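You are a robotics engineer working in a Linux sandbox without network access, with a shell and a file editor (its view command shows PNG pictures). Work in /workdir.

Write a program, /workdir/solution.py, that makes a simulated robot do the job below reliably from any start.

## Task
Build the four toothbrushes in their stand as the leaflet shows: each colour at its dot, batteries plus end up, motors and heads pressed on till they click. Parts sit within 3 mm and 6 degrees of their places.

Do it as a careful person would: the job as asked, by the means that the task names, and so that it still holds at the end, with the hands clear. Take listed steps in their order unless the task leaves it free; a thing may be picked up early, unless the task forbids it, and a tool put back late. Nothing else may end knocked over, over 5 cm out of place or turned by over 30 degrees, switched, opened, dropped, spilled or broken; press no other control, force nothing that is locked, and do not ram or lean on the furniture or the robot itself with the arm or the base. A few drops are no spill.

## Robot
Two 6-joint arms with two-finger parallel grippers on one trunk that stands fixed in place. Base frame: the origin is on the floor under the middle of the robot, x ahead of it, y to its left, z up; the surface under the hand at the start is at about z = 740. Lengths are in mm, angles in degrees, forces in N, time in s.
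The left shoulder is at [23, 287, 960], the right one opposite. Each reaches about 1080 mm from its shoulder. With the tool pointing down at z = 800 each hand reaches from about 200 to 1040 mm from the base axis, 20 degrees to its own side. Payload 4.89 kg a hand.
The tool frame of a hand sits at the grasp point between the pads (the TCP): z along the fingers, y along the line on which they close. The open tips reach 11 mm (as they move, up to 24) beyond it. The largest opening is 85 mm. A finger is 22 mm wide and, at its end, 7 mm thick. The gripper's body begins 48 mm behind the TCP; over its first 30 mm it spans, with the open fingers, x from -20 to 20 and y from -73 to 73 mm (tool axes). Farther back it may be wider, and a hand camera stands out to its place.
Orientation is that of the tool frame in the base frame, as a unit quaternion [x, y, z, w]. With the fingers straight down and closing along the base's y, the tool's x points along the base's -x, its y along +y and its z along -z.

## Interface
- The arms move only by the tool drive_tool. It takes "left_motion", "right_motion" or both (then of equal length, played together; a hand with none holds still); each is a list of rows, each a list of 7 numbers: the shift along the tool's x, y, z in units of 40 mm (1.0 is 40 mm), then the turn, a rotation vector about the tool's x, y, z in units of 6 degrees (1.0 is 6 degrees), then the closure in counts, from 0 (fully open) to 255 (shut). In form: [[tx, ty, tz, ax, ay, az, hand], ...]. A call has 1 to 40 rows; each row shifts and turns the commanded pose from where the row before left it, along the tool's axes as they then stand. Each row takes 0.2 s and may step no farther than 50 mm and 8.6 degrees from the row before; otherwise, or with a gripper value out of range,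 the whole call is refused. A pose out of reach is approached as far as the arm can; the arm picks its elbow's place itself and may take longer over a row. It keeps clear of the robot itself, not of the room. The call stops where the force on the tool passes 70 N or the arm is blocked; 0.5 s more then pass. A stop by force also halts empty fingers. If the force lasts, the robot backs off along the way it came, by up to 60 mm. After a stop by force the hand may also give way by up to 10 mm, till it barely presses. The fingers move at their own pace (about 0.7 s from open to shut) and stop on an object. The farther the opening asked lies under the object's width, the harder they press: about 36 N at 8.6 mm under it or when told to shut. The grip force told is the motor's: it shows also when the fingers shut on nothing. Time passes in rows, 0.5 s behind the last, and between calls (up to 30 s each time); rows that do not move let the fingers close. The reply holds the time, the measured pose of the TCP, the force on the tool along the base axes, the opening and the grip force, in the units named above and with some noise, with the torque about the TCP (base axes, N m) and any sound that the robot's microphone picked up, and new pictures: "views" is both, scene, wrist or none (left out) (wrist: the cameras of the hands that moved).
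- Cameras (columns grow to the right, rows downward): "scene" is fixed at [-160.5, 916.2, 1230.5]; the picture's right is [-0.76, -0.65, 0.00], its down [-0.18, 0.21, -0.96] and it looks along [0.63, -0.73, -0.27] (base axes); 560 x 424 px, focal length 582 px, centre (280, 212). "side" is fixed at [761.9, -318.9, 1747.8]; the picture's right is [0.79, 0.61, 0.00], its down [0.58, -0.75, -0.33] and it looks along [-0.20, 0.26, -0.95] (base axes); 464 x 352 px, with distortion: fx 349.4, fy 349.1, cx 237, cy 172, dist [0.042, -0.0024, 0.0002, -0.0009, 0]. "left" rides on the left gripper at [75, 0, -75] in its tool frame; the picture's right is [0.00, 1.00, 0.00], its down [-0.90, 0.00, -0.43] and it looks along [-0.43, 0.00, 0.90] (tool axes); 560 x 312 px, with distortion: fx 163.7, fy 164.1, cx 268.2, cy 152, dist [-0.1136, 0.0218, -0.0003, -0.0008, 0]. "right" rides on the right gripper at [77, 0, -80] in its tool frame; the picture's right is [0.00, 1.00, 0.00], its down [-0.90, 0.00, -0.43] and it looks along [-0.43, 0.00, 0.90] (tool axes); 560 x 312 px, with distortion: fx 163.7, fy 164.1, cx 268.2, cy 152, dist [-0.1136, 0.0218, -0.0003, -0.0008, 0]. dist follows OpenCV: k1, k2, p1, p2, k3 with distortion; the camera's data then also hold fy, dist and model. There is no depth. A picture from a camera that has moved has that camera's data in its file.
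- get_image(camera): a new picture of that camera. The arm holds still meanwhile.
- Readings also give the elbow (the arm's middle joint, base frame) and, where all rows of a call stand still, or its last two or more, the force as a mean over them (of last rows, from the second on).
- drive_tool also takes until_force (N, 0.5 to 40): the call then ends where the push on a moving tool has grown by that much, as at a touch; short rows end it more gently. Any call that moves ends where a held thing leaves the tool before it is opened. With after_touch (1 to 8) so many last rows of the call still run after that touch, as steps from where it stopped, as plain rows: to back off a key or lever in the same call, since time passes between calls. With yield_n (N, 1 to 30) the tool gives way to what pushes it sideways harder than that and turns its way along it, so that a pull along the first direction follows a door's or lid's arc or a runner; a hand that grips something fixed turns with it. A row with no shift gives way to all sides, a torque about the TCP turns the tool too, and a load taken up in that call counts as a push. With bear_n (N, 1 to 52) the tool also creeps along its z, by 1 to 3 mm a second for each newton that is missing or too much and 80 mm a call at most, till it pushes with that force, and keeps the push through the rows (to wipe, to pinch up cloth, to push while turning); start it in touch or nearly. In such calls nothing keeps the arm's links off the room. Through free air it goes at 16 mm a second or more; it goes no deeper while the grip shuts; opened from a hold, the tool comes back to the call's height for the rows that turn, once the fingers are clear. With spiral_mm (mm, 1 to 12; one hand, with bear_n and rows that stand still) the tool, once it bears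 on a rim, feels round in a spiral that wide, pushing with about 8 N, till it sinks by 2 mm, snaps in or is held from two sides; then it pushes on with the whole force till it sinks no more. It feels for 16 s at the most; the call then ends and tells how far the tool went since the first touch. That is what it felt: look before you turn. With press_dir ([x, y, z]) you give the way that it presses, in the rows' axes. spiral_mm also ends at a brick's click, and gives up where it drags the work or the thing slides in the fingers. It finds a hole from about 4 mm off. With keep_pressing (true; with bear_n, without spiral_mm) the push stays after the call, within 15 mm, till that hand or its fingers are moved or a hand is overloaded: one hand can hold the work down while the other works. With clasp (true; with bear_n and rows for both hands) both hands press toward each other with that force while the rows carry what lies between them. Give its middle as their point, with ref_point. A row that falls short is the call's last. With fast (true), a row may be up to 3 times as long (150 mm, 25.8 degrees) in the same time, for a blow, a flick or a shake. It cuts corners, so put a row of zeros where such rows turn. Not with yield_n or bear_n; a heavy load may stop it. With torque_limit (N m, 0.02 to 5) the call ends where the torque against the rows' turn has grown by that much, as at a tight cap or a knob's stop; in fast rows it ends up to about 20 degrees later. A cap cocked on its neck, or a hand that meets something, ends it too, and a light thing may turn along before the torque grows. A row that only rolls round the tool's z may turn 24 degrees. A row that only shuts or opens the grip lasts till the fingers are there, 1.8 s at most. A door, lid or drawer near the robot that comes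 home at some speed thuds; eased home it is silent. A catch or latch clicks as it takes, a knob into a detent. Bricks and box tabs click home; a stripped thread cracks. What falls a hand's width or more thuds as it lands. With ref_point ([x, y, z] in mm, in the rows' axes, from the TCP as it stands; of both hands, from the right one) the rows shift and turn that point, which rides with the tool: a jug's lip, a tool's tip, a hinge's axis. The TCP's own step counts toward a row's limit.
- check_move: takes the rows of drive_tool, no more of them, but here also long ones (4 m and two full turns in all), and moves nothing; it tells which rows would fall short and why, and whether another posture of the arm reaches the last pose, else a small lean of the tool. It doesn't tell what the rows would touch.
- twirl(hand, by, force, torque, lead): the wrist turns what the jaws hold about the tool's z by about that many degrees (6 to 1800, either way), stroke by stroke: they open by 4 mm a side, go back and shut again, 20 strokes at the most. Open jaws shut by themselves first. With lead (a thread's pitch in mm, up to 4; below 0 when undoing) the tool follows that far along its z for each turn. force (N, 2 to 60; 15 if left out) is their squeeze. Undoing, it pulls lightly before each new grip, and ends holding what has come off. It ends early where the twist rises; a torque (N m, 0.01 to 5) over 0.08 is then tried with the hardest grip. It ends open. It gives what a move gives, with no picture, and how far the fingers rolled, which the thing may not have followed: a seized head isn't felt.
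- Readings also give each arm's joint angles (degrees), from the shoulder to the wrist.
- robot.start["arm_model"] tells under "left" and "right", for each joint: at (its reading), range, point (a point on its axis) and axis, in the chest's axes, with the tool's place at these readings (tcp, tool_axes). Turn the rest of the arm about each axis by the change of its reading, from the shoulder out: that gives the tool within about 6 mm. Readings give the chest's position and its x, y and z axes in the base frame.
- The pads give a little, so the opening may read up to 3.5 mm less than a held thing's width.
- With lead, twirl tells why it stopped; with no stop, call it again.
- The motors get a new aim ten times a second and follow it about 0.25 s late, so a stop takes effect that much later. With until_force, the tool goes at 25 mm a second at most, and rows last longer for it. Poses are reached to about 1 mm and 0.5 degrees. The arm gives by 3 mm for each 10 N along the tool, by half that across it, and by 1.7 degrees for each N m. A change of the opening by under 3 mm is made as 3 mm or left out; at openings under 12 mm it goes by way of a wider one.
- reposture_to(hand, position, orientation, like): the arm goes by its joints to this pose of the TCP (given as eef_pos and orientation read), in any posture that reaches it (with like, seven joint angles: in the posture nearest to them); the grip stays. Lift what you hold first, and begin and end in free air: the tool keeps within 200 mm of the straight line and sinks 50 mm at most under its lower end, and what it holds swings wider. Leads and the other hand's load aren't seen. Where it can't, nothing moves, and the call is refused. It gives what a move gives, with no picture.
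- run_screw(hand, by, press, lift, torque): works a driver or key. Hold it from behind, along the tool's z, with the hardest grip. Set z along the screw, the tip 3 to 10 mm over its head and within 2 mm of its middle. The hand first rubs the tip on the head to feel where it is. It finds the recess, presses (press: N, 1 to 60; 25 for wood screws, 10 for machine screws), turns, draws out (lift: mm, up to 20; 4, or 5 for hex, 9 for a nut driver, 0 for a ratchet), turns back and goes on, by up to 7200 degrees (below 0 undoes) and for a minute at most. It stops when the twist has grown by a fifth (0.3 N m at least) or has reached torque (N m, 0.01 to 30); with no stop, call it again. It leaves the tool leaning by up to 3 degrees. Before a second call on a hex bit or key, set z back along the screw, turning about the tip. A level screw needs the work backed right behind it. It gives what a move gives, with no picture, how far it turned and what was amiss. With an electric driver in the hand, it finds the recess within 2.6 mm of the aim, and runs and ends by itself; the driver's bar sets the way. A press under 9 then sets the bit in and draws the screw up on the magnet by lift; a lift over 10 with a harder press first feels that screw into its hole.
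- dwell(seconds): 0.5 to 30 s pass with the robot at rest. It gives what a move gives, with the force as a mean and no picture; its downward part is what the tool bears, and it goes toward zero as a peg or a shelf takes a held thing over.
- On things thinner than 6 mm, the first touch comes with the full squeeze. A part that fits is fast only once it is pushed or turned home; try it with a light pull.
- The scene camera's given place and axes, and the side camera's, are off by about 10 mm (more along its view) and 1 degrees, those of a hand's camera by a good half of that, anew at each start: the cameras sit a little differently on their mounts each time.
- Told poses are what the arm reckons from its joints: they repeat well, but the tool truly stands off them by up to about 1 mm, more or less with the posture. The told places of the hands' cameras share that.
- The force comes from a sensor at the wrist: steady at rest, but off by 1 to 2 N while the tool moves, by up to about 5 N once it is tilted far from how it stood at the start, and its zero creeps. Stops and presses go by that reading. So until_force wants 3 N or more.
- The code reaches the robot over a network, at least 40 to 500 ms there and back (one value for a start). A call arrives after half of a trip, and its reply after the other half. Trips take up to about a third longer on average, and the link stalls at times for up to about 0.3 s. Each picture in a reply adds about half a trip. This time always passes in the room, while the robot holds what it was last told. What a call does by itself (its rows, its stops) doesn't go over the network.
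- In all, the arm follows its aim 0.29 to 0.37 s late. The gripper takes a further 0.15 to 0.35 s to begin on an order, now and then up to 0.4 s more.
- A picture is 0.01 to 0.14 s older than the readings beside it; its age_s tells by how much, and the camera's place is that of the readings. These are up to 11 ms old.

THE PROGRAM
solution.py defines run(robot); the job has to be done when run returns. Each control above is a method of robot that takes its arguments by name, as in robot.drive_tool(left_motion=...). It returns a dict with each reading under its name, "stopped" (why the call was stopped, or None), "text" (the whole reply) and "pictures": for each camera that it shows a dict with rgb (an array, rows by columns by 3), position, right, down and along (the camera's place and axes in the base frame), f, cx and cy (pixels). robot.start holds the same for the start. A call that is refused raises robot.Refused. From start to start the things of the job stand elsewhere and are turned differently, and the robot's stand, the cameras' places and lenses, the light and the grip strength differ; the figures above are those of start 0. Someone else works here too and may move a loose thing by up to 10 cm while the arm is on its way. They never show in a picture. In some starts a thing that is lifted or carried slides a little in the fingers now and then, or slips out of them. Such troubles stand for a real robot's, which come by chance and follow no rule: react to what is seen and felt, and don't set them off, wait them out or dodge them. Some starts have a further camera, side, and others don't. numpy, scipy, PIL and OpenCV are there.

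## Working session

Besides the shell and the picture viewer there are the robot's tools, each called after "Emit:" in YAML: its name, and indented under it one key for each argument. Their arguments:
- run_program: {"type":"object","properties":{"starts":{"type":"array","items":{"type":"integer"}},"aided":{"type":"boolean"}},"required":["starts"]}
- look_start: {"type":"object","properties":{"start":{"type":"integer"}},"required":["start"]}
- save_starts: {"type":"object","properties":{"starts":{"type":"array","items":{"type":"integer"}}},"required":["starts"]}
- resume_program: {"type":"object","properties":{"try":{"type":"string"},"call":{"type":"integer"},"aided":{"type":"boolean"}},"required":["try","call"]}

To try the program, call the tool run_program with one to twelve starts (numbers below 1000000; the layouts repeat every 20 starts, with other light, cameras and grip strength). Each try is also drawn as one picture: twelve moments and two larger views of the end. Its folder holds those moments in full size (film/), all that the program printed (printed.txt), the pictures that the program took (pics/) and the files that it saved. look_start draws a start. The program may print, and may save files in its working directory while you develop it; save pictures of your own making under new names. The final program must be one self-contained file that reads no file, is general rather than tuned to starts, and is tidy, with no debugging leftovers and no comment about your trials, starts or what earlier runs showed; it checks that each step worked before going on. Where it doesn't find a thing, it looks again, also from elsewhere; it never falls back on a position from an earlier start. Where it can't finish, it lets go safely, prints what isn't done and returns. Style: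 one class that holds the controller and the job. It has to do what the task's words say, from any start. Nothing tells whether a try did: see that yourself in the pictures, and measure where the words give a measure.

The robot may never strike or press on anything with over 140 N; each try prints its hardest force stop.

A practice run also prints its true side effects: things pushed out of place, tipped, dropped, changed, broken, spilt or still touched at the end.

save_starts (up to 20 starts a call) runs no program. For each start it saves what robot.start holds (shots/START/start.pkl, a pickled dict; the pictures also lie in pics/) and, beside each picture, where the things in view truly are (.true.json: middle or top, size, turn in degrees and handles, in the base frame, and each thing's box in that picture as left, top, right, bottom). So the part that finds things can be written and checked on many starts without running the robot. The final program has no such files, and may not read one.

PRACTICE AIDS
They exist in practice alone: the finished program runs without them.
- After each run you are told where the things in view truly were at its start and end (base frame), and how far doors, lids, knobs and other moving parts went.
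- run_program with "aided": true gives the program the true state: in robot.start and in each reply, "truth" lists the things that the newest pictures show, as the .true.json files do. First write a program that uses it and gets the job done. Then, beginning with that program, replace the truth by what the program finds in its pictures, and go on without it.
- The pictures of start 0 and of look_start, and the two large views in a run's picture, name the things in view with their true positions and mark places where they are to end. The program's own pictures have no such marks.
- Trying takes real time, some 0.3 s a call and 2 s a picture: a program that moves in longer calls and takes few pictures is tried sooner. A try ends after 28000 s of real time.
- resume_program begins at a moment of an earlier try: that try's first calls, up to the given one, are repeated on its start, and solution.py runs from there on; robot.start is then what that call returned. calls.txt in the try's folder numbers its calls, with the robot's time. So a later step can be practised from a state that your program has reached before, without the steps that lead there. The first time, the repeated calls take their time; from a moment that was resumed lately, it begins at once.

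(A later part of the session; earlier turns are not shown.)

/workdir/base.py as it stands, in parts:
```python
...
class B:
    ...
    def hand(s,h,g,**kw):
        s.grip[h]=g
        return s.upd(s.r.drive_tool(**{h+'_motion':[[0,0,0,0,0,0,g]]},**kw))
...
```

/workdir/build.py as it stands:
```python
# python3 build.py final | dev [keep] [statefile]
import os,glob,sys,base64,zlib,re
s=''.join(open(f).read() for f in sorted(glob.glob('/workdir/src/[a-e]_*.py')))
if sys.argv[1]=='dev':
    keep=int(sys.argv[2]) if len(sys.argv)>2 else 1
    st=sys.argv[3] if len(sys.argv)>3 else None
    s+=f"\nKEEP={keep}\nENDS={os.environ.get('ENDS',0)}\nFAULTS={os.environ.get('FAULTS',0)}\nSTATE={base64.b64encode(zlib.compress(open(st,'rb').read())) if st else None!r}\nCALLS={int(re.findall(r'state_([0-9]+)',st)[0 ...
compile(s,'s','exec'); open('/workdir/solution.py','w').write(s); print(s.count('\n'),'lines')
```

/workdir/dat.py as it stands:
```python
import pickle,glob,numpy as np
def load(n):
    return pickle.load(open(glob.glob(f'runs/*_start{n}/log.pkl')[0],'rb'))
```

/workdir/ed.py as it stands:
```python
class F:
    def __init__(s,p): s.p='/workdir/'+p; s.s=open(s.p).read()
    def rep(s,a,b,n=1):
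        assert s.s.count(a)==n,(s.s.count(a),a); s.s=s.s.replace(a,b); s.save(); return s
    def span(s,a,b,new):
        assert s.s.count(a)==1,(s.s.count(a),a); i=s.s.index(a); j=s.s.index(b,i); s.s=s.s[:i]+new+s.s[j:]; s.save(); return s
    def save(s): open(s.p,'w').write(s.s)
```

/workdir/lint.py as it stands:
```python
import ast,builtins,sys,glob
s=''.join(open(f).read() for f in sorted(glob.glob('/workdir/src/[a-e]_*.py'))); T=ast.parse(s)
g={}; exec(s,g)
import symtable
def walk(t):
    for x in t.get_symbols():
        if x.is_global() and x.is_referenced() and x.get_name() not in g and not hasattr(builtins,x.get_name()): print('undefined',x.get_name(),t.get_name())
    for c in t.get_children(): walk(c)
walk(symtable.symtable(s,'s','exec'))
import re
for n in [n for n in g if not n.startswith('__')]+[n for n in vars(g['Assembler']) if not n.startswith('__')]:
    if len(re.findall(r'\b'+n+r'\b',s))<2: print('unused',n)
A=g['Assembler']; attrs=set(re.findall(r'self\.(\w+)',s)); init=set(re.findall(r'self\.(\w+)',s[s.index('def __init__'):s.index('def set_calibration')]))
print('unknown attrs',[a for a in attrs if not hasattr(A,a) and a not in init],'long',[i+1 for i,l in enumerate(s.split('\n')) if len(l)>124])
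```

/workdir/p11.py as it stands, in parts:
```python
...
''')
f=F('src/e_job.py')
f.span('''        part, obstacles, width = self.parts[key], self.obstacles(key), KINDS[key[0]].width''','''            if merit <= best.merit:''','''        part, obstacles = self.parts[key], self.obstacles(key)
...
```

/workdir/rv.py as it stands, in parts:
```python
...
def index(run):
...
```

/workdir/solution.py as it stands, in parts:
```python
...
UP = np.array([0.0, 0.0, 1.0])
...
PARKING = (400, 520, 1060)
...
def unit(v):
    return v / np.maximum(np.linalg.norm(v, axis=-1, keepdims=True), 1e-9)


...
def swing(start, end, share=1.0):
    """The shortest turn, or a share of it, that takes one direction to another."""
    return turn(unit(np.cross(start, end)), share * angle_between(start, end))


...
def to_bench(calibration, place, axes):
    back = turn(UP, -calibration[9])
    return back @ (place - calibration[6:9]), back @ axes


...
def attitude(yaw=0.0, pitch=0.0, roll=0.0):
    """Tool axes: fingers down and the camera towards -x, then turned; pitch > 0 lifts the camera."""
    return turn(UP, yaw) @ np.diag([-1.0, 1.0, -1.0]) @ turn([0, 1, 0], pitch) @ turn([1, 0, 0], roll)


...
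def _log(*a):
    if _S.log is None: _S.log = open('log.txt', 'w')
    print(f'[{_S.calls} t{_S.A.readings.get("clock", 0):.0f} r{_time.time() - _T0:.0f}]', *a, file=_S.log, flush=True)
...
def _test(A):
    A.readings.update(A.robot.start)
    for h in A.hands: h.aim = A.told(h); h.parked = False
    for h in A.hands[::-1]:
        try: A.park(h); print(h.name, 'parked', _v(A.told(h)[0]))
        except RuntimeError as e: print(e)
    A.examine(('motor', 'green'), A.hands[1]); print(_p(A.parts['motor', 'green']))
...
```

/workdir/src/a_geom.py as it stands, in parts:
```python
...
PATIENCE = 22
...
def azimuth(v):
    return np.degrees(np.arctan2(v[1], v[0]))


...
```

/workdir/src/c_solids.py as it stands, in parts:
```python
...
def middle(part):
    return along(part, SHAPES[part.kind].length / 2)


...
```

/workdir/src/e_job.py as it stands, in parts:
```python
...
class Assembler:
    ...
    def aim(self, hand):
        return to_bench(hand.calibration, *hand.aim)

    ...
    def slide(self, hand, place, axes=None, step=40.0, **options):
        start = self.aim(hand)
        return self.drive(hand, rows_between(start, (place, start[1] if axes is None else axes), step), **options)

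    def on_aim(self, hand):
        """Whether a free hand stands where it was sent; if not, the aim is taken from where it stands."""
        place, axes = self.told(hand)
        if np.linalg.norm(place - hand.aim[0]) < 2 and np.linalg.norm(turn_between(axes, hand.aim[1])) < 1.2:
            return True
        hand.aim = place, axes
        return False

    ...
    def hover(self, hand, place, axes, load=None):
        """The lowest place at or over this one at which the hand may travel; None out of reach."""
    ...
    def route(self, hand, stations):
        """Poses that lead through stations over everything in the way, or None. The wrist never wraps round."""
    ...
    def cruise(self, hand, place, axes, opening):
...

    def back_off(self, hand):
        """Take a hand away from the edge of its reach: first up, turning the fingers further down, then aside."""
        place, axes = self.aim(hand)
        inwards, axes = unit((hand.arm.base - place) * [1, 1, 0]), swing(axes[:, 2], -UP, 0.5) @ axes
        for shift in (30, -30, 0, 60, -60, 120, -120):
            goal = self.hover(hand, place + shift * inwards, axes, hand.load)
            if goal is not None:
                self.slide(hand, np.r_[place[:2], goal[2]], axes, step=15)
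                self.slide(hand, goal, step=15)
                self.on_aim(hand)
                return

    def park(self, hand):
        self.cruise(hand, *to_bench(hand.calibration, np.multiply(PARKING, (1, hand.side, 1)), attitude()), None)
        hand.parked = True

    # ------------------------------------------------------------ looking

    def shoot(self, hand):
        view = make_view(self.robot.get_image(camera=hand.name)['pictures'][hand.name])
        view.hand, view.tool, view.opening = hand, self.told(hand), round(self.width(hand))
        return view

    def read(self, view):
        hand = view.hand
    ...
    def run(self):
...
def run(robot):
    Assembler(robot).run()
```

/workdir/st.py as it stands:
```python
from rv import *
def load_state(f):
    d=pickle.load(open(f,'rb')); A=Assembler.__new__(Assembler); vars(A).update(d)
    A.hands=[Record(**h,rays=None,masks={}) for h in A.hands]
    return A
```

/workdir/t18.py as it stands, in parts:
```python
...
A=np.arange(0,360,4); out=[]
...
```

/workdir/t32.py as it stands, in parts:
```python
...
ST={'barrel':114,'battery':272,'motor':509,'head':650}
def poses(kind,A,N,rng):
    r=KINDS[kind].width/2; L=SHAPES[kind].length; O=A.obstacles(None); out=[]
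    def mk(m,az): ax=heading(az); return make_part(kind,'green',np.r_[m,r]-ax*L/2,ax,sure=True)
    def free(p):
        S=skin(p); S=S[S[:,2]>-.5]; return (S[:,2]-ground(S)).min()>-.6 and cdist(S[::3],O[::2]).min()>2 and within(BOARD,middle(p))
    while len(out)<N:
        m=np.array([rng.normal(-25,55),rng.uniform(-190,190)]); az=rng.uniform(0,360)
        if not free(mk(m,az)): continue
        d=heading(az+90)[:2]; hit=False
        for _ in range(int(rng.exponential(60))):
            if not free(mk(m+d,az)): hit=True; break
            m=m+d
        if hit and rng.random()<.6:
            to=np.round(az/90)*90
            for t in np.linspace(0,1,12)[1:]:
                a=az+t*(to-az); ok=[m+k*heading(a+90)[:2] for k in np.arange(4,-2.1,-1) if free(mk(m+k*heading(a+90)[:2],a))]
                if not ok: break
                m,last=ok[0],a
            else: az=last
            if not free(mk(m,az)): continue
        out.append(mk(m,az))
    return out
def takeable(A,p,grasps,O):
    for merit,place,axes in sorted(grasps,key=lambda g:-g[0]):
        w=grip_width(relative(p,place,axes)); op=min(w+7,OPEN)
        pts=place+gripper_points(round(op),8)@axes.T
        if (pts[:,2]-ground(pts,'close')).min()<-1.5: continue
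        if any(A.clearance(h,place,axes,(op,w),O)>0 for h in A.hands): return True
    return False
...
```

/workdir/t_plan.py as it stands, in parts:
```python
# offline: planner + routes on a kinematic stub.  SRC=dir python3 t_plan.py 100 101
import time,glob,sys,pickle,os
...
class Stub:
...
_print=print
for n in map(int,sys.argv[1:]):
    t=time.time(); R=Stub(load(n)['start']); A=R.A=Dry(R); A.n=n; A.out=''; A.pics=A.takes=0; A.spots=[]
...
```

```bash
cd /workdir && tail -9 solution.py > /tmp/stub.py && python3 - <<'EOF'
s=open('src/e_job.py').read()
a=s.index('    def back_off(self, hand):'); b=s.index('    # ------------------------------------------------------------ looking')
s=s[:a]+'''    def parking(self, hand):
        return to_bench(hand.calibration, np.multiply(PARKING, (1, hand.side, 1)), attitude())

    def back_off(self, hand):
        """Take a hand from the edge of its reach: up, with the fingers turned further down, then towards its parking."""
        place, axes = self.aim(hand)
        homewards, axes = unit((self.parking(hand)[0] - place) * [1, 1, 0]), swing(axes[:, 2], -UP, 0.5) @ axes
        for shift in (30, 60, 120, 240):
            goal = self.hover(hand, place + shift * homewards, axes, hand.load)
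            if goal is not None:
                self.slide(hand, np.r_[place[:2], goal[2]], axes, step=15)
                self.slide(hand, goal, step=15)
                self.on_aim(hand)
                return

    def park(self, hand):
        self.cruise(hand, *self.parking(hand), None)
        hand.parked = True

'''+s[b:]
open('src/e_job.py','w').write(s)
EOF
python3 build.py dev 2 runs/025_start617/state_378.pkl && cat /tmp/stub.py >> solution.py && python3 -m py_compile solution.py && head -c 60 /tmp/stub.py
```

```text
2014 lines
_wrap('back_off', lambda A, h: print('back_off', h.name, _v(
```

Emit:
resume_program:
  try: "025_start617"
  call: 716

```text
start 617: the program ran to its end; ended at 1639 s after 4 calls; force stops 0; side effects: none; picture: runs/028_start617/film.png
truly, at the start (base frame, mm): toothbrush barrel middle [723.0, 19.0, 752.0], turned 93.0 degrees; toothbrush battery middle [419.0, 369.0, 777.0], turned 122.0 degrees; toothbrush barrel middle [640.0, 244.0, 789.0], turned 84.0 degrees; toothbrush battery middle [671.0, 436.0, 765.0], turned -87.0 degrees; toothbrush barrel middle [652.0, 83.0, 789.0], turned 133.0 degrees; toothbrush battery middle [489.0, 245.0, 777.0], turned -136.0 degrees; toothbrush barrel middle [695.0, 105.0, 777.0], turned 98.0 degrees; toothbrush battery middle [491.0, -34.0, 777.0], turned -138.0 degrees; red banded motor middle [692.0, -141.0, 752.0], turned -95.0 degrees; brush head middle [459.0, -255.0, 790.0], turned -90.0 degrees; yellow banded motor middle [690.0, -277.0, 753.0], turned 42.0 degrees; brush head middle [459.0, -105.0, 790.0], turned -90.0 degrees; green banded motor middle [540.0, -103.0, 764.0], turned -23.0 degrees; brush head middle [459.0, -205.0, 790.0],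 turned -90.0 degrees; blue banded motor middle [750.0, -200.0, 752.0], turned 28.0 degrees; brush head middle [459.0, -155.0, 790.0], turned -90.0 degrees
truly, at the end (base frame, mm): toothbrush barrel middle [569.0, 149.0, 797.0], turned 125.0 degrees; toothbrush barrel middle [569.0, 90.0, 797.0], turned 84.0 degrees; toothbrush barrel middle [569.0, 30.0, 797.0], turned 147.0 degrees; toothbrush barrel middle [570.0, -29.0, 797.0], turned 98.0 degrees; red banded motor middle [706.0, 148.0, 751.0], turned -85.0 degrees; brush head middle [459.0, -255.0, 790.0], turned -90.0 degrees; yellow banded motor middle [761.0, -460.0, 752.0], turned 109.0 degrees; brush head middle [459.0, -105.0, 790.0], turned -90.0 degrees; green banded motor middle [636.0, -122.0, 788.0], turned 97.0 degrees; brush head middle [459.0, -205.0, 790.0], turned -90.0 degrees; blue banded motor middle [570.0, -29.0, 864.0], turned -115.0 degrees; brush head middle [459.0, -155.0, 790.0], turned -90.0 degrees
back_off right (79.5,-160.4,106.3) (-0.46,-0.78,-0.42)
   -> (64.2,-186.2,111.6) (-0.27,-0.47,-0.84)
right parked (401.2,-521.0,1060.6)
back_off left (-458.5,163.9,218.9) (0.17,-0.06,-0.98)
   -> (-458.5,163.9,218.9) (0.17,-0.06,-0.98)
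back_off left (-458.5,163.9,218.9) (0.17,-0.06,-0.98)
   -> (-458.5,163.9,218.9) (0.17,-0.06,-0.98)
back_off left (-458.5,163.9,218.9) (0.17,-0.06,-0.98)
   -> (-458.5,163.9,218.9) (0.17,-0.06,-0.98)
the left arm finds no way there
back_off left (-458.5,163.9,218.9) (0.17,-0.06,-0.98)
   -> (-458.5,163.9,218.9) (0.17,-0.06,-0.98)
back_off left (-458.5,163.9,218.9) (0.17,-0.06,-0.98)
   -> (-458.5,163.9,218.9) (0.17,-0.06,-0.98)
back_off left (-458.5,163.9,218.9) (0.17,-0.06,-0.98)
   -> (-458.5,163.9,218.9) (0.17,-0.06,-0.98)
   r = f(self, *a, **k)
  File "solution.py", line 1440, in examine
    views.append(self.look(hand, along(part, np.linspace(5, 60, 5)), views, key, wanted, height))
                 ~~~~~~~~~^^^^^^^^^^^^^^^^^^^^^^^^^^^^^^^^^^^^^^^^^^^^^^^^^^^^^^^^^^^^^^^^^^^^^^
  File "solution.py", line 1900, in g
    r = f(self, *a, **k)
  File "solution.py", line 1396, in look
    self.travel(hand, *max(options, key=lambda option: option[0])[1:], OPEN)
    ~~~~~~~~~~~^^^^^^^^^^^^^^^^^^^^^^^^^^^^^^^^^^^^^^^^^^^^^^^^^^^^^^^^^^^^^
  File "solution.py", line 1229, in travel
    self.park(other)
    ~~~~~~~~~^^^^^^^
  File "solution.py", line 1269, in park
    self.cruise(hand, *self.parking(hand), None)
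    ~~~~~~~~~~~^^^^^^^^^^^^^^^^^^^^^^^^^^^^^^^^^
  File "solution.py", line 1251, in cruise
    raise RuntimeError(f'the {hand.name} arm finds no way there')
RuntimeError: the left arm finds no way there

calls 382 pics 0 sim 1639 real 9 cpu 1 mem 138
```

```bash
cd /workdir && python3 - <<'EOF'
from ed import F
F('src/e_job.py').rep('''            goal = self.hover(hand, place + shift * homewards, axes, hand.load)
            if goal is not None:
                self.slide(hand, np.r_[place[:2], goal[2]], axes, step=15)
''','''            poses = self.route(hand, 2 * [(place + shift * homewards, axes)])
            if poses:
                goal, axes = poses[0]
                self.slide(hand, np.r_[place[:2], goal[2]], axes, step=15)
''')
EOF
python3 build.py dev 2 runs/025_start617/state_378.pkl && sed 's/^    A.examine.*/    print(A.readings["left_joint angles"])/; s/^    for h in A.hands: h.aim = A.told(h); h.parked = False/&\n    print(A.readings["left_joint angles"])/' /tmp/stub.py >> solution.py && python3 -m py_compile solution.py
```

```text
2015 lines
```

Emit:
resume_program:
  try: "025_start617"
  call: 716

```text
start 617: the program ran to its end; ended at 1639 s after 4 calls; force stops 0; side effects: none; picture: runs/029_start617/film.png
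truly, at the start (base frame, mm): toothbrush barrel middle [723.0, 19.0, 752.0], turned 93.0 degrees; toothbrush battery middle [419.0, 369.0, 777.0], turned 122.0 degrees; toothbrush barrel middle [640.0, 244.0, 789.0], turned 84.0 degrees; toothbrush battery middle [671.0, 436.0, 765.0], turned -87.0 degrees; toothbrush barrel middle [652.0, 83.0, 789.0], turned 133.0 degrees; toothbrush battery middle [489.0, 245.0, 777.0], turned -136.0 degrees; toothbrush barrel middle [695.0, 105.0, 777.0], turned 98.0 degrees; toothbrush battery middle [491.0, -34.0, 777.0], turned -138.0 degrees; red banded motor middle [692.0, -141.0, 752.0], turned -95.0 degrees; brush head middle [459.0, -255.0, 790.0], turned -90.0 degrees; yellow banded motor middle [690.0, -277.0, 753.0], turned 42.0 degrees; brush head middle [459.0, -105.0, 790.0], turned -90.0 degrees; green banded motor middle [540.0, -103.0, 764.0], turned -23.0 degrees; brush head middle [459.0, -205.0, 790.0], turned -90.0 degrees; blue banded motor middle [750.0, -200.0, 752.0], turned 28.0 degrees; brush head middle [459.0, -155.0, 790.0], turned -90.0 degrees
truly, at the end (base frame, mm): toothbrush barrel middle [569.0, 149.0, 797.0], turned 125.0 degrees; toothbrush barrel middle [569.0, 90.0, 797.0], turned 84.0 degrees; toothbrush barrel middle [569.0, 30.0, 797.0], turned 147.0 degrees; toothbrush barrel middle [570.0, -29.0, 797.0], turned 98.0 degrees; red banded motor middle [706.0, 148.0, 751.0], turned -85.0 degrees; brush head middle [459.0, -255.0, 790.0], turned -90.0 degrees; yellow banded motor middle [761.0, -460.0, 752.0], turned 109.0 degrees; brush head middle [459.0, -105.0, 790.0], turned -90.0 degrees; green banded motor middle [636.0, -122.0, 788.0], turned 97.0 degrees; brush head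 middle [459.0, -205.0, 790.0], turned -90.0 degrees; blue banded motor middle [570.0, -29.0, 864.0], turned -115.0 degrees; brush head middle [459.0, -155.0, 790.0], turned -90.0 degrees
[39.5, -59.7, 0.0, 147.0, 97.0, 93.3, 110.3]
back_off right (79.5,-160.4,106.3) (-0.46,-0.78,-0.42)
   -> (64.1,-187.0,111.7) (-0.28,-0.47,-0.84)
right parked (400.7,-520.6,1060.6)
back_off left (-458.4,163.9,218.9) (0.17,-0.06,-0.98)
   -> (-458.4,163.9,218.9) (0.17,-0.06,-0.98)
back_off left (-458.4,163.9,218.9) (0.17,-0.06,-0.98)
   -> (-458.4,163.9,218.9) (0.17,-0.06,-0.98)
back_off left (-458.4,163.9,218.9) (0.17,-0.06,-0.98)
   -> (-458.4,163.9,218.9) (0.17,-0.06,-0.98)
the left arm finds no way there
[39.5, -59.7, 0.0, 147.0, 97.0, 93.3, 110.4]
calls 382 pics 0 sim 1639 real 8 cpu 1 mem 138
```

```bash
cd /workdir && cp src/* bak/src_024/ && python3 - <<'EOF'
s=open('t_plan.py').read(); s=s[:s.index('for n in map(int,sys.argv[1:]):')]
t=open('t32.py').read(); t=t[t.index('def poses('):t.index('def takeable')]
s+=t+'''
class Fuzz(Dry):
    def drop(s,h):
        if s.luck.random()<.2:
            p=poses(h.key[0],s,1,s.luck)[0]; p.colour=h.load.colour; s.parts[h.key]=p; h.load=None; s.drops+=1; raise RuntimeError('drop')
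    def put_down(s,h,g): s.drop(h); super().put_down(h,g)
    def insert(s,h,g): s.drop(h); super().insert(h,g)
    def back_off(s,h): s.msgs['back_off']+=1; super().back_off(h)
for seed in map(int,sys.argv[1:]):
    n=100+seed%20; t=time.time(); R=Stub(load(n)['start']); A=R.A=Fuzz(R); A.n=n; A.out=''; A.pics=A.takes=A.drops=0; A.spots=[]; A.luck=np.random.default_rng(seed); A.msgs=Counter()
    def print(x):
        if 'drop' not in x: A.msgs[x]+=1
    try: A.run()
    except Exception as e: A.msgs[repr(e)[:80]]+=1
    stuck=[(k[0],middle(p)[:2].round().astype(int).tolist(),round(azimuth(p.axis))%180) for k,p in A.parts.items() if A.effort[k]>=PATIENCE and k not in A.done]
    _print(seed,A.drops,'OK' if len(A.done)==16 else 'FAIL',{k:v for k,v in A.msgs.items() if not k.startswith(('All','Not f')) and 'cannot be taken' not in k},stuck,flush=True)
'''
open('t36.py','w').write(s)
EOF
(python3 t36.py $(seq 0 2 79) > /tmp/f1.txt 2>&1 & python3 t36.py $(seq 1 2 79) > /tmp/f2.txt 2>&1; wait)
```

```text
Still running in the background as job /tmp/bash_jobs.1000/f60896e168ca (pid 11766).
```

```bash
for i in $(seq 57); do [ -f /tmp/bash_jobs.1000/f60896e168ca/rc ] && break; sleep 10; done; cat /tmp/f1.txt /tmp/f2.txt | awk '{d+=$2; n++; ok+=($3=="OK")} END {print n, "runs", d, "drops", ok, "ok"}'; cat /tmp/f1.txt /tmp/f2.txt | grep -v "OK {} \[\]" | cut -c1-190
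```

```text
46 runs 298 drops 41 ok
0 5 FAIL {} [('battery', [39, 110], 90)]
8 9 FAIL {} [('motor', [-62, 95], 111)]
10 9 OK {'back_off': 1} []
24 6 FAIL {} [('head', [-87, 137], 170)]
34 6 OK {'back_off': 1} []
19 8 FAIL {} [('motor', [47, 37], 111)]
41 9 FAIL {} [('head', [42, -110], 89)]
```

```bash
cd /workdir && kill -- -$(cat /tmp/bash_jobs.1000/f60896e168ca/pid) 2>/dev/null; python3 - <<'EOF'
from ed import F
F('src/e_job.py').rep('"""Take a hand from the edge of its reach: up, with the fingers turned further down, then towards its parking."""','"""Take a hand from the edge of its reach: up, the fingers turned further down, then towards its parking."""')
EOF
python3 build.py final && python3 lint.py | tail -1; diff bak/final_022.py solution.py | grep -c '^[<>]'; grep -c "dev only\|_log(\|pickle\|open(" solution.py; awk 'length>121 {print FILENAME": "FNR": "length}' solution.py; cp solution.py bak/final_030.py; cp src/* bak/src_024/; md5sum solution.py
```

```text
1860 lines
unknown attrs [] long []
45
0
solution.py: 727: 122
f6e3389b70798eff5b2d756cf60038e8  solution.py
```

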